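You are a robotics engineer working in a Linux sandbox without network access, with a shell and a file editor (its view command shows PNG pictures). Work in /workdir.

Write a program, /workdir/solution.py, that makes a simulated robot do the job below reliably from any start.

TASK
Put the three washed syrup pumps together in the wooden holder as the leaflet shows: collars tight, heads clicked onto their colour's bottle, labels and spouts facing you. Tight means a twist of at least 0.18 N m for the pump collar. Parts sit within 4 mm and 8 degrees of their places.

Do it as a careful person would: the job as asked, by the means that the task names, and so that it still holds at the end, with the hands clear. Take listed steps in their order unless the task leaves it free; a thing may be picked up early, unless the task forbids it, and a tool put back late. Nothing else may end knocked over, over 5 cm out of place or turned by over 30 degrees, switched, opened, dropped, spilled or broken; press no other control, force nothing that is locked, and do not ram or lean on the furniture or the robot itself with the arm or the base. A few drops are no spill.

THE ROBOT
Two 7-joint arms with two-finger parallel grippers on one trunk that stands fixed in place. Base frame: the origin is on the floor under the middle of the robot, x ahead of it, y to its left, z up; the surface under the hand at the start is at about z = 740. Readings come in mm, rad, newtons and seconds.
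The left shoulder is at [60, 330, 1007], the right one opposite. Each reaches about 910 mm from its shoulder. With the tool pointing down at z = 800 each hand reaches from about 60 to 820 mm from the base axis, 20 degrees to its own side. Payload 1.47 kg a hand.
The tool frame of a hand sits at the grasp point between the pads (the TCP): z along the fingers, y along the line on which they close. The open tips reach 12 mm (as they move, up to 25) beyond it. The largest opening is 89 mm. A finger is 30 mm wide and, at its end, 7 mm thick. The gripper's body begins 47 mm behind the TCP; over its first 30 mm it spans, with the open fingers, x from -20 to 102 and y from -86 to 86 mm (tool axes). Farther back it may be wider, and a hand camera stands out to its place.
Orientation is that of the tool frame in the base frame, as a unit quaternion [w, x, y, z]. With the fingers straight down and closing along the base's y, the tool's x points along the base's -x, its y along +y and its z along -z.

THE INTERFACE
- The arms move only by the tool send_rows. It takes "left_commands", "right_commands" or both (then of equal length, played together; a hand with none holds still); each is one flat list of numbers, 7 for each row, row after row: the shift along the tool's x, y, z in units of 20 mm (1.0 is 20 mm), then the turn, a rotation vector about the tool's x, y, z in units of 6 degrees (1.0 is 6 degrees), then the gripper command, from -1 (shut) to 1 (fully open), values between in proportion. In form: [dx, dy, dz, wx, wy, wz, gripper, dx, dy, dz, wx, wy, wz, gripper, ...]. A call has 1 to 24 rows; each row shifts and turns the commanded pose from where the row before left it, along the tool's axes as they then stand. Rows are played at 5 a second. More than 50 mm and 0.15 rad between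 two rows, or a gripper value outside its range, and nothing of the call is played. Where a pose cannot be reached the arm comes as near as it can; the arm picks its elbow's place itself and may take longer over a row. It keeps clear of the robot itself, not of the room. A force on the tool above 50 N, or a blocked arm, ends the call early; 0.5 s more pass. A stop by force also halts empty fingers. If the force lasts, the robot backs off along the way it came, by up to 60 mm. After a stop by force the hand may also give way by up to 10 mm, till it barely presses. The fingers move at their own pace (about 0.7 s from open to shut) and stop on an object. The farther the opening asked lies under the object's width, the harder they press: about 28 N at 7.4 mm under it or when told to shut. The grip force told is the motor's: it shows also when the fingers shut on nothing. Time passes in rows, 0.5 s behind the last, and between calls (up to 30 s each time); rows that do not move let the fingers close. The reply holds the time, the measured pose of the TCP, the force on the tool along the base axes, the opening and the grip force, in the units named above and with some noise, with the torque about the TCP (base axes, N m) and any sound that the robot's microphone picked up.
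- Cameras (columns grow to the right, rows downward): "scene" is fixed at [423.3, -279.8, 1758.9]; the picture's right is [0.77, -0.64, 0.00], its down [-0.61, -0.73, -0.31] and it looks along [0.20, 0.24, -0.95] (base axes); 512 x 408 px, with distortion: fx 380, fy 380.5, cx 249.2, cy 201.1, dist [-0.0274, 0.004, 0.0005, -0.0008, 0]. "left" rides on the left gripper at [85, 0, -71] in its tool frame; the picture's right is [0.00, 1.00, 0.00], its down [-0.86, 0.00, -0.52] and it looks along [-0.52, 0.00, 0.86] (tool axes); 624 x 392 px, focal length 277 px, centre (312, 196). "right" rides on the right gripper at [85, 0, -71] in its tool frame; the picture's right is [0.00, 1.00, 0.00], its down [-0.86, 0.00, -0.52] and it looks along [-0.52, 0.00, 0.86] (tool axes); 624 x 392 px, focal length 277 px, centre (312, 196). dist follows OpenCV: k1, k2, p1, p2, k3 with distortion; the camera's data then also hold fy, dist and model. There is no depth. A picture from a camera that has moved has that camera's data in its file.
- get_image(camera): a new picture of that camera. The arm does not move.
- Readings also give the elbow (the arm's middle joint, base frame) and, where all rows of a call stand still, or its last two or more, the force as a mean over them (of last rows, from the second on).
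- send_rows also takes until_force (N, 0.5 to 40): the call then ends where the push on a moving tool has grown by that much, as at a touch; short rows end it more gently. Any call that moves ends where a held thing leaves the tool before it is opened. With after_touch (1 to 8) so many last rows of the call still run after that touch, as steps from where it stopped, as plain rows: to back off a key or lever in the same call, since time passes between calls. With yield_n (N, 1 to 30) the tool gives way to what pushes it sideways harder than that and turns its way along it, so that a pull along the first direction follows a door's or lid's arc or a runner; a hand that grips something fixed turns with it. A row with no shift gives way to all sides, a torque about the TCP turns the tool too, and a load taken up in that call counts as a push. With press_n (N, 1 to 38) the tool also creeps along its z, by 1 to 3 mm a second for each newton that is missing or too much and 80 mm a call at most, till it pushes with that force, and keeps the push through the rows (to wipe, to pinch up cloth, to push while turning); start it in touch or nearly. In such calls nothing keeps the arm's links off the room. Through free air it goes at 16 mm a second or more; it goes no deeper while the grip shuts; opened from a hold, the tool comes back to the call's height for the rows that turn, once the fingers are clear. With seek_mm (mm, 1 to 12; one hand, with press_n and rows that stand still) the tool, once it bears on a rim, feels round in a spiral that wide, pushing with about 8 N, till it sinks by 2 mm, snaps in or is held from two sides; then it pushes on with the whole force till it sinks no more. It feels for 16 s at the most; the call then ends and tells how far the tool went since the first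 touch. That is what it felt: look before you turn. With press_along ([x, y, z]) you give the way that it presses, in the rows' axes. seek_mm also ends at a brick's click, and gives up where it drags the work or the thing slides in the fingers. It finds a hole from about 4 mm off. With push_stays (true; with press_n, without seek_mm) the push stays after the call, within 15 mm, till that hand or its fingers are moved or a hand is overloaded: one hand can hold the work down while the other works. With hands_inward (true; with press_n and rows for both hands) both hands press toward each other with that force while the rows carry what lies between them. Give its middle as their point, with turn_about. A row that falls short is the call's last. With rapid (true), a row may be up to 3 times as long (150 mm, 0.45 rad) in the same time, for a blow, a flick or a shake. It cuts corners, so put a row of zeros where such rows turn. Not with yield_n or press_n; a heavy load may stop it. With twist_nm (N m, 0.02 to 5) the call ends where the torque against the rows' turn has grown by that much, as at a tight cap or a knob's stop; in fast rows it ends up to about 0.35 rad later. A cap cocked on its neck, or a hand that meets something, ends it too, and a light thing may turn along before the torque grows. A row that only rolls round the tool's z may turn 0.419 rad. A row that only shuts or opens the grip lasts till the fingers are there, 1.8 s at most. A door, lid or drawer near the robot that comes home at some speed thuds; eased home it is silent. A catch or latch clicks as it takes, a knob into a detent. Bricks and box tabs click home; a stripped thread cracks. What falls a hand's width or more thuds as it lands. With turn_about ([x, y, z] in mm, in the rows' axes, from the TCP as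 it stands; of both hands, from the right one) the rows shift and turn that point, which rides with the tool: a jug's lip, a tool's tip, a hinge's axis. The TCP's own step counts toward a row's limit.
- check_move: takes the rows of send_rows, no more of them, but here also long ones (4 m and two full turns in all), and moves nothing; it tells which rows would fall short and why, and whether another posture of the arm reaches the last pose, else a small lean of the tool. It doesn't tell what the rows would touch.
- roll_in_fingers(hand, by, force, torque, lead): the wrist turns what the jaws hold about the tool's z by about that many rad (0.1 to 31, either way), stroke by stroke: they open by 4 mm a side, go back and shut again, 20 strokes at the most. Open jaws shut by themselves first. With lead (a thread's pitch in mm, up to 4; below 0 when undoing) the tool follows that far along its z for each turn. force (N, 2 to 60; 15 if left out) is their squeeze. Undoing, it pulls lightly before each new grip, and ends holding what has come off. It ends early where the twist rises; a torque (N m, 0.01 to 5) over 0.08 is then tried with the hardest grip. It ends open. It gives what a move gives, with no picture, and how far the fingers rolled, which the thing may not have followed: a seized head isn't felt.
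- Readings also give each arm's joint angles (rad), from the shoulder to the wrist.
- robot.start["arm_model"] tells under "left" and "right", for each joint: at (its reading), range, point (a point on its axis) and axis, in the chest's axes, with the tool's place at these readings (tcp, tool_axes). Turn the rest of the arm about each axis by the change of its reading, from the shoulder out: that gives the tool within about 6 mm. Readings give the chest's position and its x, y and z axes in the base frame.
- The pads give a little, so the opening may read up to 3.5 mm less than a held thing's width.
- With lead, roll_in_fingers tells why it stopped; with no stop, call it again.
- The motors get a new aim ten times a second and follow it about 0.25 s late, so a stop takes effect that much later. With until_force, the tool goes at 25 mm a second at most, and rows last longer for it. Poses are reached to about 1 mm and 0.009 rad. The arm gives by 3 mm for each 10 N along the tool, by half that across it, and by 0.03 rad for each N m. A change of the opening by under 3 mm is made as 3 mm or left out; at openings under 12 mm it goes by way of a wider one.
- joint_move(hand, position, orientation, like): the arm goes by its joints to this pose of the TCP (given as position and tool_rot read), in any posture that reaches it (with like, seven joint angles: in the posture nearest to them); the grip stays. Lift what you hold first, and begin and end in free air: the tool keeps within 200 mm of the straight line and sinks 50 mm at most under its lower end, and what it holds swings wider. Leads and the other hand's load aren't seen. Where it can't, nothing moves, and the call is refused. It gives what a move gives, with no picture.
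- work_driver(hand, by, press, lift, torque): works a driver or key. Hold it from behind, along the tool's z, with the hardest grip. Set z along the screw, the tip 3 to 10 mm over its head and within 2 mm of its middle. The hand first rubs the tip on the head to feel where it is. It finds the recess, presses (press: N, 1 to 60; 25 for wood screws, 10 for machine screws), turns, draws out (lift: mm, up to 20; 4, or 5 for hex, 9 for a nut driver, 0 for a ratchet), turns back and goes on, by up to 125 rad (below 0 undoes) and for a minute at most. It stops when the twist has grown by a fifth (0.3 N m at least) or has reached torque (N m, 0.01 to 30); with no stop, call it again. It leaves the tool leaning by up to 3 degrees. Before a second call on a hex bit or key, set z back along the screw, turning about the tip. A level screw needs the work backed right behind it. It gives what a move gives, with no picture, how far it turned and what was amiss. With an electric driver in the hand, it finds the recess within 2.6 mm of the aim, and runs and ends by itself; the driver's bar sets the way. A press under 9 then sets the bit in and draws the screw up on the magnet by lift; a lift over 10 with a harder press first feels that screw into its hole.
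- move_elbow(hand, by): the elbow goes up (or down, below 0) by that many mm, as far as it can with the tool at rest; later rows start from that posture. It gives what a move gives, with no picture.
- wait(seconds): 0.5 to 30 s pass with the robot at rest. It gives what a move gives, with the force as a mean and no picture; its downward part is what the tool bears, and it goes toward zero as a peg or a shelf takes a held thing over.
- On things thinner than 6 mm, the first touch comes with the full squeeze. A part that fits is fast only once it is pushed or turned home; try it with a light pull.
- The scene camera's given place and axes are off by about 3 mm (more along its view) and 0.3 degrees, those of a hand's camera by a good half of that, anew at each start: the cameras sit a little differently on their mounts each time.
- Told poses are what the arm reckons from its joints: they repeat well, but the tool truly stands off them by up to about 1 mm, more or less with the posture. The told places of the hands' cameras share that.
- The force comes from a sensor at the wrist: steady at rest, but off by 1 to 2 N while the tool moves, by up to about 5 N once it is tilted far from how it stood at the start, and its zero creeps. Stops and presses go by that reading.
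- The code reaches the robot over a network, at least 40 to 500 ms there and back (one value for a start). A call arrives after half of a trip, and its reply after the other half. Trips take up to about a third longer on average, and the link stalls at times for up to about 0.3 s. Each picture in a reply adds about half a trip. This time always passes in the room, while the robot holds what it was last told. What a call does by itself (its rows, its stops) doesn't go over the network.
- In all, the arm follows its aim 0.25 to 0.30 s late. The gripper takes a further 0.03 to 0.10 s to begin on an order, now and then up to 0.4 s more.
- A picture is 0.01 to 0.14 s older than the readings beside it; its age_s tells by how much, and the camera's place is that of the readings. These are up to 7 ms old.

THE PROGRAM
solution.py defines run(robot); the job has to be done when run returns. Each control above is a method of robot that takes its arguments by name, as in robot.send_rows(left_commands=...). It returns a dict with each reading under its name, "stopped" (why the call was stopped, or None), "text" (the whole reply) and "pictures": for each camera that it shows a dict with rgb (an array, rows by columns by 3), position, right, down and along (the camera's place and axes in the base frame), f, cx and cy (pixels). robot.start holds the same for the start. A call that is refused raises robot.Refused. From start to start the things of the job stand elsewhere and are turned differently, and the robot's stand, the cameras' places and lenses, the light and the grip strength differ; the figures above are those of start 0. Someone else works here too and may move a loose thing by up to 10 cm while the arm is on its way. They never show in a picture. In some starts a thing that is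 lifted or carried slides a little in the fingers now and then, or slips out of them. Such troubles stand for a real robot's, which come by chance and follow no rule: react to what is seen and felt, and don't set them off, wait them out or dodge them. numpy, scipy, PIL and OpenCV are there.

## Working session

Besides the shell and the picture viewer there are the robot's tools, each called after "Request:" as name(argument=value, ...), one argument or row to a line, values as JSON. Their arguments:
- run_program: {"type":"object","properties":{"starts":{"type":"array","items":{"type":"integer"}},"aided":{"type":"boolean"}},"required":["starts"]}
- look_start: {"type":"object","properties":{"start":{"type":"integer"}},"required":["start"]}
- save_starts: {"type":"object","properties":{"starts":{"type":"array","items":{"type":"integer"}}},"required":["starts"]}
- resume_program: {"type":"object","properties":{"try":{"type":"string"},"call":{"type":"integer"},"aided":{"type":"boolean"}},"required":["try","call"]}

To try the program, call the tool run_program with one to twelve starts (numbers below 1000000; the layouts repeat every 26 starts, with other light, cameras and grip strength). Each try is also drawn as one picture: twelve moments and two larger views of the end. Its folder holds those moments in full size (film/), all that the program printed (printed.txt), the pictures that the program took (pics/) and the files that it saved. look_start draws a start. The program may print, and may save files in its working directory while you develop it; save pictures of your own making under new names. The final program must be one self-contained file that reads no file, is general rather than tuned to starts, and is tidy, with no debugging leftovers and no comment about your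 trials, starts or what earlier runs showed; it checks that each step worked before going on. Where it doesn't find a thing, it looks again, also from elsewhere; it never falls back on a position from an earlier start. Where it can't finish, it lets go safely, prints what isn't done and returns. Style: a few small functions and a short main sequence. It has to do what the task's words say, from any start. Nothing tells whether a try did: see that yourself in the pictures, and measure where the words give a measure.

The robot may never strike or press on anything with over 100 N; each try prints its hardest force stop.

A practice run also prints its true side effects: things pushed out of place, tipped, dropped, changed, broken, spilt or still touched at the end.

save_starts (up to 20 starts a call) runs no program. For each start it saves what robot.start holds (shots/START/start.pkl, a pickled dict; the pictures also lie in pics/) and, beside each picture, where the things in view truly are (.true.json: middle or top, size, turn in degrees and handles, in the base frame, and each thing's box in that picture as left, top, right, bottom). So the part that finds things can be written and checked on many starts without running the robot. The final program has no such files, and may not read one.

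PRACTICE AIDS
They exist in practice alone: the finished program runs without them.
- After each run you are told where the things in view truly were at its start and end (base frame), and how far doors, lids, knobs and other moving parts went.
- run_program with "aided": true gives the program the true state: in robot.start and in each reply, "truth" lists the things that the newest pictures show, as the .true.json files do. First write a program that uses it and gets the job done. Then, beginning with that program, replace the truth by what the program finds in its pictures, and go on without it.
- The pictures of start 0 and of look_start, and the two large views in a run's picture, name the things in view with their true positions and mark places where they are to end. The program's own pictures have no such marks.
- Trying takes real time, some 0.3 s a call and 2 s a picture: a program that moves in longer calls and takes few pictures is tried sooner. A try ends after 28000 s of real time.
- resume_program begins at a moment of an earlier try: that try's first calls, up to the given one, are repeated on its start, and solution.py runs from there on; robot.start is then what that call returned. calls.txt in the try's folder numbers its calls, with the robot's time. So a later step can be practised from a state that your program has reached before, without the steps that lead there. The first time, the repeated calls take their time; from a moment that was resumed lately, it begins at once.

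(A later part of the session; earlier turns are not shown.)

```bash
cd /workdir && ls && wc -l src/*.py && cat src/a_head.py src/b_shapes.py src/c_room.py
```

```text
__pycache__
boards.json
build.sh
case0.pkl
core.py
dev.py
ds.py
ev.sh
exp_drop.py
exp_head.py
exp_head2.py
exp_meet.py
exp_tight.py
geo.py
holders.json
inject.json
lg.sh
lib0.py
montage.py
pics
runs
shots
show.py
sol_dev.py
solution.py
src
src_v22
src_v25
src_v27
start0
t_dims.py
t_dropview.py
t_ex.py
t_fallen.py
t_find.py
t_fit.py
t_hand.py
t_pist.py
t_plan.py
t_plan2.py
t_plan3.py
t_plan4.py
t_search.py
t_survey.py
t_thin.py
t_tmp.py
t_top.py
t_why.py
tab.py
truthlay.py
v
  127 src/a_head.py
   92 src/b_shapes.py
  290 src/c_room.py
  124 src/d_hand.py
  184 src/e_view.py
  124 src/f_find.py
  134 src/f_findb.py
  272 src/g_bench.py
  275 src/h_task.py
 1622 total
"""Puts three syrup pumps together in their wooden holder, in the order of the leaflet.

The right hand does all the fitting, with a fresh close look before each grip and each fit. A part that it can't
take from straight above is first carried to a free spot by whichever hand reaches it.
Lengths are in mm and angles in degrees. A part's frame has its origin at the foot of its axis, z up along the
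axis and x toward the label or spout.
"""
from dataclasses import dataclass, field
from itertools import cycle, product

import cv2
import numpy as np
from scipy.ndimage import gaussian_filter1d
from scipy.spatial import ConvexHull
from scipy.spatial.transform import Rotation

TABLE = 740.0
HOLDER_TOP = TABLE + 35.5
POCKET_PITCH = 90.0
COLOURS = ('yellow', 'red', 'green')  # from left to right, as the leaflet shows them
KINDS = ('bottle', 'barrel', 'piston', 'collar', 'head')  # in the order in which they are fitted
HEIGHT = {'bottle': 126, 'barrel': 125, 'piston': 64, 'collar': 27, 'head': 24}
SEAT = {'bottle': TABLE + 4, 'barrel': TABLE + 14, 'piston': TABLE + 109, 'collar': TABLE + 114.5, 'head': TABLE + 161}
SHOULDER = {'left': np.array([60, 330, 1007.0]), 'right': np.array([60, -330, 1007.0])}
WIDE = 89.0
UP = np.array([0, 0, 1.0])


class Trouble(Exception):
    """A step did not work out; it may be tried again."""


class Short(Trouble):
    """An arm did not get all the way to a pose."""


# ---------------------------------------------------------------- frames

def frame(position=(0, 0, 0), yaw=0.0, pitch=0.0, roll=0.0):
    """A 4 x 4 pose, turned about z, then about its own y, then about its own x."""
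    pose = np.eye(4)
    pose[:3, :3] = Rotation.from_euler('ZYX', [yaw, pitch, roll], degrees=True).as_matrix()
    pose[:3, 3] = position
    return pose


def tool_frame(position, yaw, lean=0.0, roll=0.0):
    """A tool pose with the camera toward yaw and the fingers down, swung toward yaw by lean and to its left by roll."""
    return frame(position, yaw) @ nudged((0, 0, 0, roll, -lean, 0)) * [1, -1, -1, 1]


def tool_angles(pose):
    """The yaw, lean and roll of tool_frame."""
    turn = Rotation.from_matrix(pose[:3, :3] * [1, -1, -1])
    yaw = wrap(2 * np.degrees(np.arctan2(*turn.as_quat()[2:])))
    roll, pitch, _ = (Rotation.from_euler('z', -yaw, degrees=True) * turn).as_rotvec(degrees=True)
    return np.array([yaw, -pitch, roll])


def heading(tool):
    """The yaw of a tool pose without roll, even one whose fingers point up."""
    return np.degrees(np.arctan2(tool[0, 1], -tool[1, 1]))


def nudged(by):
    """A pose from three shifts and a rotation vector."""
    pose = frame(by[:3])
    pose[:3, :3] = Rotation.from_rotvec(by[3:], degrees=True).as_matrix()
    return pose


def shifted(pose, by):
    pose = pose.copy()
    pose[:3, 3] += by
    return pose


def at_height(pose, z):
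    return shifted(pose, UP * (z - pose[2, 3]))


def apply(pose, points):
    return np.asarray(points, float) @ pose[:3, :3].T + pose[:3, 3]


def wrap(angle):
    return (angle + 180) % 360 - 180


def yaw_of(pose):
    return np.degrees(np.arctan2(pose[1, 0], pose[0, 0]))


def tilt_of(pose):
    return np.degrees(np.arccos(np.clip(pose[2, 2], -1, 1)))


def is_upright(pose):
    return tilt_of(pose) < 10


def gap(pose, other):
    """The level distance between two poses."""
    return np.hypot(*(pose[:2, 3] - other[:2, 3]))


def outward(side, position):
    """The direction in which a point lies from a shoulder."""
    return np.degrees(np.arctan2(position[1] - SHOULDER[side][1], position[0] - SHOULDER[side][0]))


@dataclass(eq=False)
class Thing:
    kind: str
    pose: np.ndarray
    colour: str = None
    score: float = 0.0
    lost: bool = False  # its pose can't be trusted
    tried: list = field(default_factory=list)  # the grips with which it did not get to its place

    @property
    def middle(self):
        return apply(self.pose, UP * HEIGHT.get(self.kind, 0) / 2)

    @property
    def corners(self):
        return apply(self.pose, np.vstack([solid.corners for solid in SOLIDS[self.kind]]))


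# ---------------------------------------------------------------- shapes of the things

def oblong(length, width, z, corner=0.0, y=0.0):
    """A level outline with these half sizes and rounded corners."""
    angles = np.radians(np.arange(5, 360, 10) if corner else np.arange(45, 360, 90))
    way = np.column_stack([np.cos(angles), np.sin(angles)])
    points = np.sign(way) * [length - corner, width - corner] + corner * way + [0, y]
    return np.column_stack([points, np.full(len(points), z)])


def ring(radius, z):
    return oblong(radius, radius, z, radius)


class Solid:
    """A convex body between two outlines, of which those named in rims show as edges."""

    def __init__(self, low, high, rims=(0, 1)):
        self.ends, self.rims = np.array([low, high]), rims
        self.corners = np.vstack(self.ends)
        self.middle = self.corners.mean(axis=0)
        self.radius = np.linalg.norm(self.corners - self.middle, axis=1).max()
        self.planes = np.unique(ConvexHull(self.corners).equations.round(4), axis=0)

    def edges(self, eye):
        """The lines that may show from this viewpoint, as pairs of points."""
        low, high = self.ends
        facing = np.sum(np.cross(np.roll(low, -1, 0) - low, high - low) * (eye - low), axis=1) > 0
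        turning = (facing != np.roll(facing, 1)) | (len(low) == 4)
        return np.concatenate([np.stack([low, high], 1)[turning]] + [loop(self.ends[k]) for k in self.rims])

    def hides(self, points, eye):
        depth = points @ self.planes[:, :3].T + self.planes[:, 3] + 0.15
        slope = (eye - points) @ self.planes[:, :3].T
        crossing = -depth / np.where(slope == 0, 1e-9, slope)
        enters = np.where(slope < 0, crossing, 0).max(axis=1).clip(0)
        leaves = np.where(slope >= 0, crossing, 1).min(axis=1).clip(None, 1)
        return enters < leaves


def loop(outline):
    return np.stack([outline, np.roll(outline, -1, 0)], 1)


def rod(radius, low, high, rims=(0, 1)):
    return Solid(ring(radius, low), ring(radius, high), rims)


def slab(length, width, low, high):
    return Solid(oblong(length, width, low), oblong(length, width, high))


def pipe(radius, start, end):
    way = np.subtract(end, start)
    pose = frame(start, pitch=np.degrees(np.arctan2(way[0], way[2])))
    return Solid(apply(pose, ring(radius, 0)), apply(pose, ring(radius, np.linalg.norm(way))), ())


SOLIDS = {
    'bottle': [Solid(oblong(24.3, 24.3, 3, 7), oblong(24.3, 24.3, 96, 7), (0,)),
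               Solid(oblong(24.3, 24.3, 96, 7), oblong(20.7, 20.7, 103, 7), ()), rod(13.4, 103, 126, (1,))],
    'barrel': [rod(3.3, 0, 76, (0,)), Solid(ring(5, 82), ring(10.2, 92), ()), rod(10.2, 92, 116.4, ()), rod(13.7, 116.4, 125.2)],
    'piston': [rod(5.5, 0, 19, ()), rod(6.5, 19, 27.6), rod(4.8, 27.6, 61.6, ()), Solid(ring(4.8, 61.6), ring(3.4, 64), (1,))],
    'collar': [Solid(ring(17.85, 0.4), ring(17.5, 26.1))],
    'head': [rod(8.7, 0, 12.3, (0,)), rod(12.9, 12.3, 23.7), pipe(3.1, (12, 0, 18.4), (46.5, 0, 17.2)),
             pipe(3, (46.5, 0, 17.2), (46.5, 0, 9))],
    'holder': [slab(37.5, 134.4, 0, 35.5)],
    'stand': [slab(85, 25, 127, 130)] + [Solid(*(oblong(1.5, 25, z) + (x, 0, 0) for z in (3, 127))) for x in (-83.5, 83.5)],
    'rack': [slab(80, 25, 0, 24)],
    'board': [slab(85, 25, 0, 12)],
    'leaflet': [Solid(oblong(110, 235, 0) + (105, 0, 0), oblong(110, 235, 105) + (105, 0, 0)),
                Solid(oblong(100, 220, 100) + (115, 0, 0), oblong(20, 220, 380) + (195, 0, 0))],
}
# Other lines that show: the rims of holes, and the coils of the piston's spring.
MARKS = {'piston': [ring(5.5, z) for z in (4, 7, 10, 13, 16)],
         'bottle': [ring(10.9, 126)], 'barrel': [ring(8.3, 125.2)], 'collar': [ring(5.4, 27.2), ring(15.3, 0.3)],
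         'head': [ring(5, 0)], 'holder': [oblong(26, 26, 35.5, y=y) for y in (-POCKET_PITCH, 0, POCKET_PITCH)]}


def tip_reach(opening):
    """How far the fingertips stand beyond the TCP; they swing forward as they close."""
    return np.sqrt(55 ** 2 - (opening / 2 - 9) ** 2) - 30


def finger_solids(opening):
    """Bodies in the tool frame that amply cover the pads and their links."""
    y, tip = opening / 2, tip_reach(opening)
    outlines = [(16, 5.5, tip + 2, y + 4), (17, 10, tip - 40, y + 8.5), (17, 13, tip - 48, y + 12), (17, 22, -62, 42)]
    return [Solid(*(oblong(length, width, z, y=side * middle) for length, width, z, middle in pair))
            for side in (-1, 1) for pair in zip(outlines, outlines[1:])]


# ---------------------------------------------------------------- clearance and reach

# Upright blocks that cover each thing: middle x and y, half length, half width, corner radius, top.
BLOCKS = {
    'bottle': [(0, 0, 25, 25, 6, 103), (0, 0, 14, 14, 14, 126)],
    'barrel': [(0, 0, 14, 14, 14, 125)],
    'piston': [(0, 0, 6, 6, 6, 64)],
    'collar': [(0, 0, 18, 18, 18, 27)],
    'head': [(0, 0, 13, 13, 13, 24), (30, 0, 20, 3.5, 3.5, 21)],
    'holder': [(0, 0, 38, 135, 0, 36), (0, 0, 12, 157, 0, 3)],
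    'stand': [(0, 0, 86, 26, 0, 130), (0, 0, 86, 41, 0, 3)],
    'rack': [(0, 0, 80, 25, 0, 24)],
    'board': [(0, 0, 85, 25, 0, 12)] + [(x, 0, 5, 5, 5, 32) for x in (-58, 0, 58)],
    'leaflet': [(125, 0, 125, 232, 0, 100)] + [(172 + 12 * k, 0, 150 - 12 * k, 216, 0, 140 + 40 * k) for k in range(8)],
}
TABLE_BLOCK = (0, 0, 0, 2000, 2000, 0, TABLE + 1.5)


def blocks_of(things):
    """Rows of x, y, yaw (rad), half length, half width, corner radius, top."""
    rows = []
    for thing in things:
        if is_upright(thing.pose):
            for x, y, *size, top in BLOCKS[thing.kind]:
                middle = apply(thing.pose, (x, y, top))
                rows.append((*middle[:2], np.radians(yaw_of(thing.pose)), *size, middle[2]))
        else:
            for corners in (apply(thing.pose, solid.corners) for solid in SOLIDS[thing.kind]):
                middle, size, yaw = cv2.minAreaRect(np.float32(corners[:, :2]))
                rows.append((*middle, np.radians(yaw), *np.divide(size, 2), 0, corners[:, 2].max()))
    return np.reshape(rows, (-1, 7))


def distances(points, blocks):
    """From each point to each block; below 0 inside."""
    x, y, yaw, length, width, corner, top = blocks.T
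    dx, dy = points[:, :1] - x, points[:, 1:2] - y
    u = np.abs(dx * np.cos(yaw) + dy * np.sin(yaw)) - length + corner
    v = np.abs(dy * np.cos(yaw) - dx * np.sin(yaw)) - width + corner
    beside = np.hypot(np.maximum(u, 0), np.maximum(v, 0)) + np.minimum(np.maximum(u, v), 0) - corner
    above = points[:, 2:] - top
    return np.hypot(np.maximum(beside, 0), np.maximum(above, 0)) + np.minimum(np.maximum(beside, above), 0)


def room_at(points, things):
    """The least distance of the points from the table and the things."""
    return distances(points, np.vstack([TABLE_BLOCK, blocks_of(things)])).min()


def finger_balls(opening):
    """Balls (x, y, z, radius) in the tool frame that cover the fingers."""
    y, tip = opening / 2, tip_reach(opening)
    one = [(x, y + 3.5, tip - 4, 4) for x in (-11, -4, 4, 11)]
    one += [(x, y + 6.5, tip - back, 7) for x in (-9, 0, 9) for back in (15, 27, 39)]
    one += [(0, y + 9 + 27 * k, (tip - 48) * (1 - k) - 58 * k, 10) for k in (0, 0.33, 0.67, 1)]
    return np.array([(x, s * y, z, r) for x, y, z, r in one for s in (-1, 1)])


BODY_BALLS = np.array(
    [(x, y, -57, 11) for x in (-11, 11) for y in (-44, -22, 0, 22, 44)]
    + [(0, y, -80, 27) for y in (-30, 0, 30)] + [(0, y, z, 36) for y in (-18, 18) for z in (-110, -135)]
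    + [(0, 0, z, 42) for z in (-170, -210, -255)] + [(93, 0, -80, 25), (66, 0, -105, 10)]
    + [(-51, y, z, 9) for y in (-11, 0, 11) for z in (-89, -102, -116)] + [(-37, 0, -94, 14), (0, -46, -172, 14)])


def wrist_of(side, pose):
    """Where the wrist joint stands, and the direction from the tool's axis to it."""
    along, behind = pose[:3, 2], pose[:3, 3] - 247 * pose[:3, 2]
    inward = (SHOULDER[side] - behind) * [1, 1, 0]
    inward -= along * (inward @ along)
    inward /= np.linalg.norm(inward)
    return behind + 76 * inward, inward


def reach_left(side, pose):
    """How much farther the arm could stretch; below 0 where the pose is out of its reach."""
    wrist, inward = wrist_of(side, pose)
    span = np.linalg.norm(wrist - SHOULDER[side])
    if pose[:3, 0] @ inward > np.cos(np.radians(14)) or span < 190:
        return -1.0
    return 646 - span


def clearance(side, pose, opening, blocks, own):
    """The least room round the hand and wrist. The fingers may come close to what they stand over or are to grip."""
    fingers = finger_balls(opening)
    points = apply(pose, fingers[:, :3])
    beside = blocks[blocks[:, 6] > np.min(points[:, 2] - fingers[:, 3])]
    room = np.min(distances(points, beside) - fingers[:, 3:], initial=99)
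    wrist, inward = wrist_of(side, pose)
    across = np.cross(inward, pose[:3, 2])
    points = np.vstack([apply(pose, BODY_BALLS[:, :3]), wrist + 45 * across, wrist - 45 * across])
    radii = np.append(BODY_BALLS[:, 3], [52, 52])
    to_own = np.min(distances(points, own) - radii[:, None])
    return min(room, np.min(distances(points, blocks) - radii[:, None]), 4 * to_own)


def travel_height(things):
    """The height over which nothing stands in the way."""
    return np.max(blocks_of(thing for thing in things if thing.kind in HEIGHT)[:, 6], initial=TABLE + 139) + 18


# ---------------------------------------------------------------- ways to hold a part

AROUND = np.arange(0, 360, 15)
# Near each part's top: how far down its axis the pads reach, and its width there.
NEAR_TOP = {'bottle': (70, 49), 'barrel': (117, 27), 'piston': (34, 10), 'collar': (4, 35.5), 'head': (4, 26)}
# Near its foot, which leaves the top to the other hand: how far up its axis the pads reach, and its width there.
NEAR_FOOT = {'bottle': (55, 49), 'barrel': (112, 20.5), 'piston': (30, 13), 'collar': (11, 35.5), 'head': (9.5, 17.5)}
# The same for other places at which a lying part can be shifted.
ELSEWHERE = {'bottle': [(72, 49), (90, 49)], 'barrel': [(45, 6.6), (75, 6.6), (147, 27)], 'piston': [(22, 11), (60, 10), (80, 10)],
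             'collar': [(28, 35.5), (46, 35.5)], 'head': []}


def offset_from_above(point, yaw, lean, width):
    """The tool pose whose pads reach down to the given point, with the upright line over it well between them."""
    pose = tool_frame((0, 0, 0), yaw, lean)
    corner = apply(pose, (-11 * np.sign(lean + 1e-6), 0, tip_reach(width) - 4)) - 4 * UP
    inset = np.sign(lean + 1e-6) * np.interp(abs(lean), [0, 40, 60], [11, 0, -3])
    return shifted(pose, point - corner - inset * frame(yaw=yaw)[:3, 0])


def offset_from_side(limit, depth, yaw, lean, width):
    """The tool pose whose pads reach up the axis to a limit, and past the axis by a depth where they lie across it."""
    pose = tool_frame((0, 0, 0), 0, lean)
    corner = apply(pose, (15 * np.sign(lean), 0, tip_reach(width)))
    past = np.interp(abs(lean), [90, 135, 180], [depth, 0, -15])
    limit -= (10 + depth) * max(0, 1 / np.tan(np.radians(min(abs(lean), 90))))
    return frame(yaw=yaw) @ shifted(pose, (past * np.sign(lean), 0, limit) - corner)


def top_holds(part, leans, for_fitting):
    """Holds with which a part can be stood upright: the tool's pose in the part's frame, the width, and a cost."""
    depth, width = NEAR_TOP[part.kind]
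    places = [((0, 0, depth), width, AROUND[::6] if part.kind == 'bottle' else AROUND, 0)]
    if part.kind == 'head':
        places = [((0, 0, depth), width, (off, off + 180), abs(off) / 5) for off in (0, -14, 14, -26, 26)]
    if not for_fitting:
        places += {'bottle': [((0, 0, 108), 27, AROUND, 6)], 'collar': [((0, 0, 15), width, AROUND[::2], 10)],
                   'head': [((0, 0, 13), width, (0, 180, -35, 35, 145, -145), 10), ((35, 0, 9), 6.2, (0, 180), 12),
                            ((18, 0, 3), 62.5, (-90, 90), 25)]}.get(part.kind, [])
    return [(offset_from_above(point, yaw, lean, width), width, cost)
            for point, width, yaws, cost in places for yaw, lean in product(yaws, leans) if tilt_of(part.pose) < 50]


def side_holds(part, for_hand_over):
    """The same for a part that has fallen over."""
    places, leans = [NEAR_FOOT[part.kind]], [-90, -110, -135, -150, -165, -180]
    if not for_hand_over:
        places, leans = places + ELSEWHERE[part.kind], leans + [-70, 70, 90, 110, 135, 155]
    yaws = AROUND[::6] if part.kind == 'bottle' else AROUND + np.degrees(np.arctan2(part.pose[2, 1], part.pose[2, 0]))
    return [(offset_from_side(limit, depth, yaw, lean, width), width, cost)
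            for (limit, width), (depth, cost), yaw, lean in product(places, ((9, 0), (6, 3), (3.5, 6)), yaws, leans)]


# ---------------------------------------------------------------- choosing a grip

HANDY = 25  # the cost up to which a part is fitted from where it stands
TOP_HEAVY = ('barrel', 'piston')  # these don't stand on the table


@dataclass
class Grip:
    """A way to hold a part: the tool's pose in the part's frame, and the width between the pads."""
    side: str
    offset: np.ndarray
    width: float
    opening: float
    cost: float = 0.0


class Site:
    """A part among the other things."""

    def __init__(self, part, others):
        stack = [t for t in others if t.kind in HEIGHT and is_upright(t.pose) and gap(t.pose, part.pose) < 8]
        self.part, self.rise = part, travel_height(others) - part.corners[:, 2].min()
        self.blocks = np.vstack([TABLE_BLOCK, blocks_of(t for t in others if t not in stack)])
        self.own = blocks_of([part, *stack])

    def awkwardness(self, side, pose, opening):
        """What it costs to bring a hand down to a pose here and to lift the part; infinite where that can't be done."""
        yaw, lean, roll = tool_angles(pose)
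        askew = abs(wrap(yaw - outward(side, pose[:3, 3])))
        if not -51 < lean < 63 or abs(roll) > 31 or (abs(lean) > 25 and askew > 110 - lean):
            return np.inf
        stretch = min(reach_left(side, pose), reach_left(side, shifted(pose, UP * self.rise)))
        if stretch < 0 or (room := clearance(side, pose, opening, self.blocks, self.own)) < 3:
            return np.inf
        return 2 * max(0, 16 - room) + 0.3 * max(0, 30 - stretch) + 0.03 * askew + 0.15 * max(0, askew - 140) + 0.3 * abs(roll)

    def cost_of(self, grip, turn=0):
        return self.awkwardness(grip.side, self.part.pose @ frame(yaw=turn) @ grip.offset, grip.opening)

    def best_turn(self, grip):
        """The least cost of a grip here, and the turn of the part that gives it. Only round parts may be turned."""
        turns = (0,) if self.part.kind in ('bottle', 'head') else range(0, 360, 20)
        return min((self.cost_of(grip, turn), turn) for turn in turns)

    def grips(self, holds, sides=tuple(SHOULDER)):
        """Those of the holds with which the part can be lifted, the best first."""
        grips = []
        for offset, width, cost in holds:
            slant = 180 - tilt_of(self.part.pose @ offset)
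            failed = sum(np.trace(offset[:3, :3].T @ tried.offset[:3, :3]) > 2.8 for tried in self.part.tried)
            for side, (spare, narrow) in product(sides if slant < 63 else (), ((20, 0), (11, 8))):
                grips.append(Grip(side, offset, width, min(width + spare, WIDE)))
                grips[-1].cost = self.cost_of(grips[-1]) + cost + narrow + 0.3 * slant + 12 * failed
        return sorted((grip for grip in grips if grip.cost < np.inf), key=lambda grip: grip.cost)

    def carrying_grips(self):
        return self.grips(top_holds(self.part, (0, -10, 10, -20, 20, 30, 40, 50, 60), for_fitting=False))

    def shifting_grips(self):
        return self.grips(side_holds(self.part, for_hand_over=False))

    def hand_over_grips(self):
        return self.grips(side_holds(self.part, for_hand_over=True), ['left'])


def fitting_grip(part, seat, others):
    """The best grip of the right hand that takes a part from where it stands to its seat, or None."""
    holds = top_holds(part, (0, -10, 10, -20, 20, 30) if part.kind in TOP_HEAVY else (0,), for_fitting=True)
    grips, there = Site(part, others).grips(holds, ['right'])[:16], Site(Thing(part.kind, seat), others)
    for grip in grips:
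        grip.cost += there.best_turn(grip)[0]
    return min((grip for grip in grips if grip.cost < np.inf), key=lambda grip: grip.cost, default=None)


def taking_grip(kind, giving):
    """The grip with which the right hand takes a part from the left: above the left's pads, and across them."""
    yaw, (depth, width) = heading(giving.offset), NEAR_TOP[kind]
    yaw = 180 * round((yaw - 135) / 180) if kind == 'head' else yaw - 90
    return Grip('right', offset_from_above(UP * max(depth, NEAR_FOOT[kind][0] + 4), yaw, 0, width), width, width + 20)


def free_spots(things, near):
    """Places on the table that the right hand reaches from above, the roomy and near ones first."""
    holder = next(t for t in things if t.kind == 'holder')
    spots = np.array([(x, y, TABLE + 1) for x in range(330, 740, 25) for y in holder.pose[1, 3] + np.arange(-400, 425, 25)])
    room = distances(spots, blocks_of(things)).min(axis=1)
    usable = (room > 45) & (np.linalg.norm(spots - SHOULDER['right'], axis=1) < 690)
    order = np.argsort(0.1 * np.linalg.norm(spots - near, axis=1)[usable] - np.minimum(room[usable], 95))
    return (spots[usable][order] - UP)[:36:3]


def plan_standing(part, grip, seat, others, later):
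    """The cost and pose of a free spot on which a part so held can be stood, to be fitted from there later on."""
    best = (np.inf, None)
    for spot, turn in product(free_spots(later, (part.middle + seat[:3, 3]) / 2), (0, -30, 30, -60, 60, -90, 90)):
        moved = Thing(part.kind, frame(spot, outward(grip.side, spot) + turn - tool_angles(grip.offset)[0]))
        cost = Site(moved, others).cost_of(grip)
        if cost < best[0] and (then := fitting_grip(moved, seat, later)) and cost + then.cost < best[0]:
            best = (cost + then.cost, moved.pose)
            if best[0] < 15:
                break
    return best


def plan_laying(part, grip, others):
    """A pose in which a fallen part so held can be laid down, for the left hand to hand it over from there; or None."""
    tilt, level = tilt_of(part.pose), np.cross(UP, part.pose[:3, 2])
    flat = nudged((0, 0, 0, *level / np.linalg.norm(level) * ((180 if tilt > 135 else 90) - tilt))) @ part.pose
    for spot, turn in product(free_spots(others, (420, 100, TABLE)), (0, 45, -45, 90, -90, 135, -135, 180)):
        moved = Thing(part.kind, frame(yaw=turn - tool_angles(flat @ grip.offset)[0]) @ flat)
        moved.pose = shifted(moved.pose, spot - (*moved.middle[:2], moved.corners[:, 2].min()))
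        site = Site(moved, others)
        if site.cost_of(grip) < HANDY and distances(moved.corners, blocks_of(others)).min() > 15:
            if any(then.cost < HANDY for then in site.hand_over_grips()):
                return moved.pose
    return None


def plan_relay(part, seat, others, later):
    """A grip for a part, and the pose in which to set it down; that is None where it is to be handed over."""
    site = Site(part, others)
    for grip in site.carrying_grips()[:40:4] if part.kind not in TOP_HEAVY else []:
        cost, pose = plan_standing(part, grip, seat, others, later)
        if cost < HANDY:
            return grip, pose
    if not is_upright(part.pose):
        handing, shifting = site.hand_over_grips(), site.shifting_grips()
        if handing and handing[0].cost < shifting[0].cost + 20:
            return handing[0], None
        for grip in shifting[:20:4]:
            if (pose := plan_laying(part, grip, others)) is not None:
                return grip, pose
    raise Trouble(f'there is no way to take the {part.kind}')
```

```bash
cd /workdir && cat src/d_hand.py src/g_bench.py
```

```text
# ---------------------------------------------------------------- moving a hand

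def line(side, start, end, step=40.0):
    """Poses from start to end, a row apart. The wrist turns the way round that keeps it off its stop."""
    ends = []
    for pose in (start, end):
        yaw, lean, roll = tool_angles(pose)
        ahead = outward(side, pose[:3, 3])
        ends.append(np.array([*pose[:3, 3], ahead + wrap(yaw - ahead), lean, roll]))
    if abs(wrap(ends[1][3] - ends[0][3])) < 10:
        ends[1][3] = ends[0][3] + wrap(ends[1][3] - ends[0][3])
    change = ends[1] - ends[0]
    count = int(max(np.linalg.norm(change[:3]) / step, np.linalg.norm(change[3:]) / 8)) + 1
    return [tool_frame(p[:3], *p[3:]) for p in np.linspace(*ends, count + 1)[1:]]


class Hand:
    def __init__(self, robot, side):
        self.robot, self.side, self.reply = robot, side, robot.start
        self.asked, self.mount_error = WIDE, np.eye(4)
        self.part = self.grip = self.origin = None

    def reading(self, name):
        return self.reply[f'{self.side}_{name}']

    @property
    def pose(self):
        pose = frame(self.reading('position'))
        pose[:3, :3] = Rotation.from_quat(np.roll(self.reading('tool_rot'), -1)).as_matrix()
        return pose

    @property
    def wound_up(self):
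        return max(abs(self.reading('joint angles')[k]) for k in (0, 4)) > 2.2

    def play(self, poses, **options):
        """Goes through the poses, and tells whether it got to the last without being stopped."""
        steps = [np.linalg.inv(a) @ b for a, b in zip([self.pose] + poses, poses)]
        rows = [[*s[:3, 3] / 20, *Rotation.from_matrix(s[:3, :3]).as_rotvec(degrees=True) / 6, 2 * self.asked / WIDE - 1]
                for s in steps]
        for first in range(0, len(rows), 24):
            commands = {f'{self.side}_commands': np.ravel(rows[first:first + 24]).tolist()}
            self.reply = self.robot.send_rows(**commands, **options)
            self.follow_part()
            if self.reply['stopped']:
                return False
        return True

    def follow_part(self):
        if self.part:
            self.part.pose = self.pose @ np.linalg.inv(self.grip.offset)
            if self.reading('opening') < self.grip.width - 5:
                part, self.part = self.part, None
                part.lost = True
                raise Trouble(f'the {part.kind} slipped out of the fingers')

    def move(self, *poses, within=3.0):
        """Goes through free air, and corrects the last pose till it is within so many mm."""
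        path = [pose for start, end in zip([self.pose, *poses], poses) for pose in line(self.side, start, end)]
        for _ in range(4):
            if not self.play(path + [poses[-1]]):
                raise Trouble(f'the {self.side} hand was stopped: {self.reply["stopped"]}')
            miss = np.linalg.norm(apply(self.pose, (0, 0, 40)) - apply(poses[-1], (0, 0, 40)))
            if miss < within:
                return
            path = line(self.side, self.pose, poses[-1])
        if miss > 3:
            raise Short(f'the {self.side} hand fell short by {miss:.0f} mm')

    def feel(self, pose, force=5.0, step=3.0):
        """Goes slowly to a pose or to a touch, and tells by how many mm it stayed short of that pose."""
        way = (pose - self.pose)[:3, 3]
        self.play(line(self.side, self.pose, pose, step), until_force=force)
        return (pose - self.pose)[:3, 3] @ way / np.linalg.norm(way)

    def rise(self, by):
        """Goes up; along the axis of a held part, if that leans as in a hole."""
        way = self.part.pose[:3, 2] if self.part and tilt_of(self.part.pose) < 50 else UP
        self.play(line(self.side, self.pose, shifted(self.pose, way * by), 15))

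    def open_to(self, opening):
        self.asked = min(opening, WIDE)
        self.play([self.pose])

    def close_on(self, part, grip):
        """Feels its way to the grip, which stands open a little short of the part, and shuts it."""
        self.grip, goal = grip, part.pose @ grip.offset
        if self.feel(goal, step=5) > 3:
            raise Trouble(f'the fingers met something on their way to the {part.kind}')
        self.open_to(0)
        if abs(self.reading('opening') - grip.width) > 4:
            raise Trouble(f'the fingers missed the {part.kind}')
        self.part, self.origin = part, part.pose
        part.pose = shifted(part.pose, goal[:3, 1] * (goal[:3, 1] @ (self.pose - goal)[:3, 3]))
        grip.offset = np.linalg.inv(part.pose) @ self.pose

    def let_go(self):
        self.part = None
        self.open_to(self.grip.opening)

    def roll(self, by, torque, lead):
        """Screws what stands between the fingers by so many rad or up to the torque, and tells how far."""
        self.reply = self.robot.roll_in_fingers(hand=self.side, by=by, force=15, torque=torque, lead=lead)
        self.asked = self.reading('opening')
        return abs(self.reply['fingers rolled'])

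    def take_posture(self, pose):
        quaternion = np.roll(Rotation.from_matrix(pose[:3, :3]).as_quat(), 1)
        self.reply = self.robot.joint_move(hand=self.side, position=pose[:3, 3].tolist(), orientation=quaternion.tolist(),
                                           like=[0, 0, 0, 1.8, 0, 1.3, 0])
        self.follow_part()

    def look(self):
        picture = self.robot.get_image(camera=self.side)['pictures'][self.side]
        return View(picture, self.pose, self.reading('opening'), self.mount_error)

    def lowest(self, pose):
        """The height of the lowest point of the hand, or of what it holds, with the tool at this pose."""
        points = apply(pose, [*product((-15, 15), (-50, 50), (25,)), *product((-90, 90), (-90, 90), (-250,)), (112, 0, -60)])
        if self.part:
            points = np.vstack([points, Thing(self.part.kind, pose @ np.linalg.inv(self.grip.offset)).corners])
        return points[:, 2].min()


# ---------------------------------------------------------------- the table and what stands on it

PARK = {'left': tool_frame((300, 500, 1080), 35), 'right': tool_frame((300, -500, 1080), -35)}
MEETING = np.array([430, 0, TABLE])  # over this place a part passes from hand to hand
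LOOKOUTS = {'left': [(400, 290), (560, 350), (700, 290), (700, 50), (560, 110), (400, 50)],
            'right': [(400, -440), (560, -500), (700, -440), (700, -190), (560, -250), (400, -190)]}
INVENTORY = [(kind, None, 3 if kind in HEIGHT else 1) for kind in ('barrel', 'bottle', 'rack', 'board', 'piston', 'collar')]
INVENTORY += [('head', colour, 1) for colour in COLOURS]


class Bench:
    """What is known of the things on the table, and the hands that work there."""

    def __init__(self, robot):
        self.hands = {side: Hand(robot, side) for side in SHOULDER}
        self.left, self.right = self.hands.values()
        self.things, self.holder, self.last_seen = [], None, {}
        self.pumps = {colour: [] for colour in COLOURS}
        self.shifts, self.earlier = cycle([(-45, 60, 25), (-45, -60, -25)]), []

    def others(self, thing):
        return [other for other in self.things if other is not thing]

    def fitted(self):
        return [part for pump in self.pumps.values() for part in pump]

    def loose(self, *kinds):
        return [thing for thing in self.things if thing.kind in kinds and thing not in self.fitted()]

    def missing(self):
        return [(kind, colour) for kind, colour, count in INVENTORY
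                for _ in range(count - sum(t.kind == kind and colour in (None, t.colour) for t in self.things))]

    def seat(self, kind, colour):
        """Where a part belongs, with its label or spout toward the robot."""
        pocket = self.holder.pose @ frame((0, POCKET_PITCH * (1 - COLOURS.index(colour)), 0), yaw=180)
        return at_height(pocket, SEAT[kind])

    def open_seats(self, kind):
        return {colour: self.seat(kind, colour) for colour, pump in self.pumps.items() if len(pump) == KINDS.index(kind)}

    # ------------------------------------------------------------ getting about

    def travel(self, hand, goal):
        """Brings a hand over a pose, high enough to pass over everything, with the other hand out of its way."""
        for other in self.hands.values():
            if other is not hand and gap(other.pose, PARK[other.side]) > 30:
                self.cross(other, PARK[other.side])
        self.cross(hand, goal)

    def lifted(self, hand, pose):
        """The pose, raised as far as is needed to pass over everything."""
        top = travel_height([thing for thing in self.things if thing not in (self.left.part, self.right.part)])
        return shifted(pose, UP * max(0, top - hand.lowest(pose)))

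    def cross(self, hand, goal):
        start, end = self.lifted(hand, hand.pose), self.lifted(hand, goal)
        hub = SHOULDER[hand.side] + 400 * frame(yaw=outward(hand.side, start[:3, 3] / 2 + end[:3, 3] / 2))[:3, 0]
        direct = min(reach_left(hand.side, pose) for pose in line(hand.side, start, end)) >= -1
        ways = [start] + [shifted(pose, (hub - pose[:3, 3]) * [1, 1, 0]) for pose in (start, end) if not direct] + [end]
        try:
            hand.move(start, *(self.lifted(hand, pose) for a, b in zip(ways, ways[1:]) for pose in line(hand.side, a, b)))
            if not hand.wound_up:
                return
        except Short:
            pass
        hand.play(line(hand.side, hand.pose, shifted(hand.pose, 70 * UP)))
        hand.take_posture(shifted(end, 70 * UP + (hub - end[:3, 3]) * [0.2, 0.2, 0]))
        hand.move(end)

    # ------------------------------------------------------------ looking

    def look_over(self, dx=0, dy=0, yaw=0):
        """Views of the whole table."""
        views = []
        for side, hand in self.hands.items():
            hand.asked = WIDE
            for x, y in LOOKOUTS[side]:
                self.travel(hand, tool_frame((x + dx, y + dy, 1000), yaw, 31))
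                views.append(hand.look())
        return views

    def remember(self):
        """Keeps views of the table as it is, against which a thin part that falls will stand out."""
        thin = [Thing(part.kind, part.pose) for part in self.loose(*TOP_HEAVY)]
        self.earlier = [(view, thin) for view in self.look_over()]

    def calibrate(self, views):
        """Finds the empty holder, and corrects by it both cameras and the views that they took."""
        if not (holder := find('holder', None, views, [])):
            raise Trouble('the holder is not to be seen')
        self.things, close = [holder, Thing('leaflet', holder.pose @ frame((255, 0, 0)))], []
        for yaw in (-100, 0, 90, 170):
            self.travel(self.right, tool_frame(holder.pose[:3, 3], yaw))
            close.append(self.right.look())
        self.right.mount_error = fit(holder, close, [], (2, 3, 0, 0, 0, 0.5), camera_spread=CAMERA_SPREAD)
        left = views[:len(LOOKOUTS['left'])]
        for view in views[len(left):]:
            view.camera = view.camera @ self.right.mount_error
        self.left.mount_error = fit(holder, left, [], np.zeros(6), camera_spread=CAMERA_SPREAD)
        self.holder = holder
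        return close

    def seek(self, views, fallen):
        """Adds the missing things that the views show. Those of the fallen kinds may lie anyhow."""
        for kind, colour in self.missing():
            if kind not in self.last_seen and (thing := find(kind, colour, views, self.things)):
                self.things.append(thing)
            if len(self.loose('barrel')) == 3 and not self.loose('stand') and not self.last_seen:
                self.things.append(stand_under(self.loose('barrel')))
        for kind, colour in self.missing():
            if kind in fallen:
                self.search(kind, colour, views)

    def search(self, kind, colour, views):
        """Seeks a part that may lie anyhow, by a close look wherever the views hint at it."""
        near = self.last_seen.get(kind, self.holder.pose[:3, 3])
        guesses = [find(kind, colour, views, self.things), *toned_places(kind, colour, views, self.things, near)]
        guesses += [Thing(kind, seat, colour) for seat in self.open_seats(kind).values()]
        hints = [match_near(guess, seen, self.things) for guess in filter(None, guesses) if (seen := nearest_views(views, guess.middle, 5))]
        examined = []
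        for _, hint in sorted(hints, key=lambda hint: -hint[0]):
            if len(examined) < 4 and all(np.linalg.norm(hint.middle - other.middle) > 25 and merit < SURE for merit, other in examined):
                examined.append((self.examine(hint, nearest_views(views, hint.middle, 3)), hint))
        merit, part = max(examined, key=lambda match: match[0], default=(0, None))
        if merit > LIKELY:
            self.things.append(part)

    def examine(self, part, views=()):
        """Looks at a part from all round to learn how it lies, and tells the merit of that match."""
        others, views = self.others(part), list(views)
        side, poses = viewpoints(part, others)
        hand = self.hands[side]
        for pose in poses:
            hand.asked = WIDE
            self.travel(hand, pose)
            hand.feel(pose, step=10)
            views.append(hand.look())
        merit, match = match_near(part, views, others, thorough=True) if views else (0, part)
        part.pose, part.colour, part.score = match.pose, part.colour if part.kind == 'head' else None, match.score
        settle(part)
        if part.kind == 'bottle':
            read_label(part, views, others)
        return merit

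    def survey(self):
        """Looks over the table, forgets what is no longer in its place, and seeks all that is missing."""
        views = self.look_over()
        for view, earlier in zip(views, self.earlier):
            view.compare(*earlier)
        close = [] if self.holder else self.calibrate(views)
        for thing in self.loose('rack', 'board', *HEIGHT):
            if thing.lost or not self.confirm(thing, nearest_views(views, thing.middle)):
                self.things.remove(thing)
                self.last_seen.update({thing.kind: thing.middle} if thing.kind in HEIGHT else {})
        self.seek(views, self.last_seen)
        if self.missing():
            views += self.look_over(*next(self.shifts))
            self.seek(views, HEIGHT)
        for bottle in self.loose('bottle'):
            read_label(bottle, views + close, self.others(bottle))

    def confirm(self, thing, views, spread=None):
        """Tells whether the views show a thing about where it is thought to be, and corrects its pose by them."""
        seen, upright = Thing(thing.kind, thing.pose, thing.colour), is_upright(thing.pose)
        fit(seen, views, self.others(thing), spread or (SPREAD[thing.kind] if upright else RESTING_SPREAD))
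        if not upright:
            settle(seen)
        if seen.score < CONFIRMED or (thing.kind == 'head' and spout_shares(seen, [0], views, self.others(thing))[0] < 0.3):
            return False
        thing.pose = seen.pose
        return True

    def see_again(self, thing, views, spread=None):
        if not self.confirm(thing, views, spread):
            thing.lost = True
            raise Trouble(f'the {thing.kind} is not where it was')

    def check_around(self, view):
        for thing in self.loose('bottle', 'collar', 'head'):
            if gap(thing.pose, view.camera) < 300 and has_gone(thing, view, self.others(thing)):
                raise Trouble(f'a {thing.kind} has been moved')

    def see_held(self, hand, view, doubt=1):
        """Corrects the grip by how the held part shows, since it may have slid or swung in the fingers."""
        part, level = hand.part, frame(apply(hand.pose, (0, 0, 12)), tool_angles(hand.pose)[0])
        swing = {'piston': 0.5, 'head': 2.5}.get(part.kind, 1)
        seen = Thing(part.kind, part.pose, part.colour)
        fit(seen, [view], [], (0.5 * doubt, 0.3, 5, 0.3, swing * doubt, 3 if part.kind == 'head' else 0.3), pivot=level)
        if seen.score > FOUND:
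            part.pose, hand.grip.offset = seen.pose, np.linalg.inv(seen.pose) @ hand.pose

    # ------------------------------------------------------------ handling

    def take(self, part, grip):
        """Looks at a part from high up and from close by, and grips it."""
        hand = self.hands[grip.side]
        hand.asked = WIDE
        part.tried.append(grip)
        self.travel(hand, part.pose @ grip.offset)
        far = hand.look()
        self.check_around(far)
        self.see_again(part, [far])
        across = (part.pose @ grip.offset)[:3, 1]
        above = (UP - across * across[2]) * (part.corners[:, 2].max() + 10 - hand.lowest(part.pose @ grip.offset))
        hand.asked = grip.opening
        if hand.pose[2, 3] > shifted(part.pose @ grip.offset, above)[2, 3] + 15:
            hand.move(shifted(part.pose @ grip.offset, above))
            near = hand.look()
            self.see_again(part, [near])
            self.see_again(part, [far, near])
        hand.move(shifted(part.pose @ grip.offset, above), within=0.6)
        part.lost = True
        hand.close_on(part, grip)
        part.lost = False

    def lift(self, hand):
        """Lifts a gripped part, and draws it out from under the barrels' stand if it lies there."""
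        hand.rise(30)
        for stand in self.loose('stand') if tilt_of(hand.part.pose) > 50 else []:
            x, y, z = apply(np.linalg.inv(stand.pose), [hand.pose[:3, 3], *hand.part.corners]).T
            if (np.abs(x) < 90).any() and z[1:].max() < 130 and (by := 35 - np.min(y * np.sign(y[0]))) > 0:
                hand.move(shifted(hand.pose, by * np.sign(y[0]) * stand.pose[:3, 1]))

    def set_down(self, hand, pose):
        part = hand.part
        self.travel(hand, pose @ hand.grip.offset)
        self.see_held(hand, hand.look())
        hand.move(at_height(pose @ hand.grip.offset, hand.pose[2, 3]), within=0.6)
        goal, short = shifted(pose @ hand.grip.offset, UP * -4), np.inf
        while short > 10 and short - 2 > (short := hand.feel(goal, force=4, step=5)):
            pass  # a part that has swung in the fingers gives way till it lies flat
        if short > 20 and pose is not hand.origin:
            raise Trouble(f'something is in the way of the {part.kind}')
        hand.let_go()
        part.pose = at_height(part.pose, pose[2, 3])

    def hand_over(self):
        """The left hand passes a part that it holds by the foot to the right one, which then holds it upright."""
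        left, right, part = self.left, self.right, self.left.part
        grip = taking_grip(part.kind, left.grip)
        meeting = frame(MEETING, 90, tilt_of(left.grip.offset) / 2 - 90) @ frame(yaw=-heading(left.grip.offset))
        meeting = self.lifted(right, meeting @ grip.offset) @ np.linalg.inv(grip.offset)
        self.travel(left, meeting @ left.grip.offset)
        self.see_held(left, left.look(), doubt=3)
        try:
            right.asked = grip.opening
            self.cross(right, part.pose @ grip.offset @ frame(-100 * UP))
            right.move(part.pose @ grip.offset @ frame(-45 * UP), within=0.6)
            right.close_on(part, grip)
            right.origin = frame(free_spots(self.others(part), MEETING)[0], -heading(grip.offset))
            left.let_go()
        finally:
            self.part_hands()
        self.travel(right, tool_frame(MEETING, tool_angles(right.pose)[0]))
        self.see_held(right, right.look(), doubt=3)

    def part_hands(self):
        for hand in self.hands.values():
            if not hand.part:
                hand.open_to(max(hand.asked, hand.reading('opening') + 10))
                hand.move(hand.pose @ frame(-90 * UP))

    def free_hands(self):
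        """Puts back what a hand still holds, or else opens it where it is."""
        for hand in self.hands.values():
            if hand.part:
                self.set_down(hand, hand.origin)
            elif hand.grip and hand.asked < hand.grip.opening:
                hand.let_go()
```

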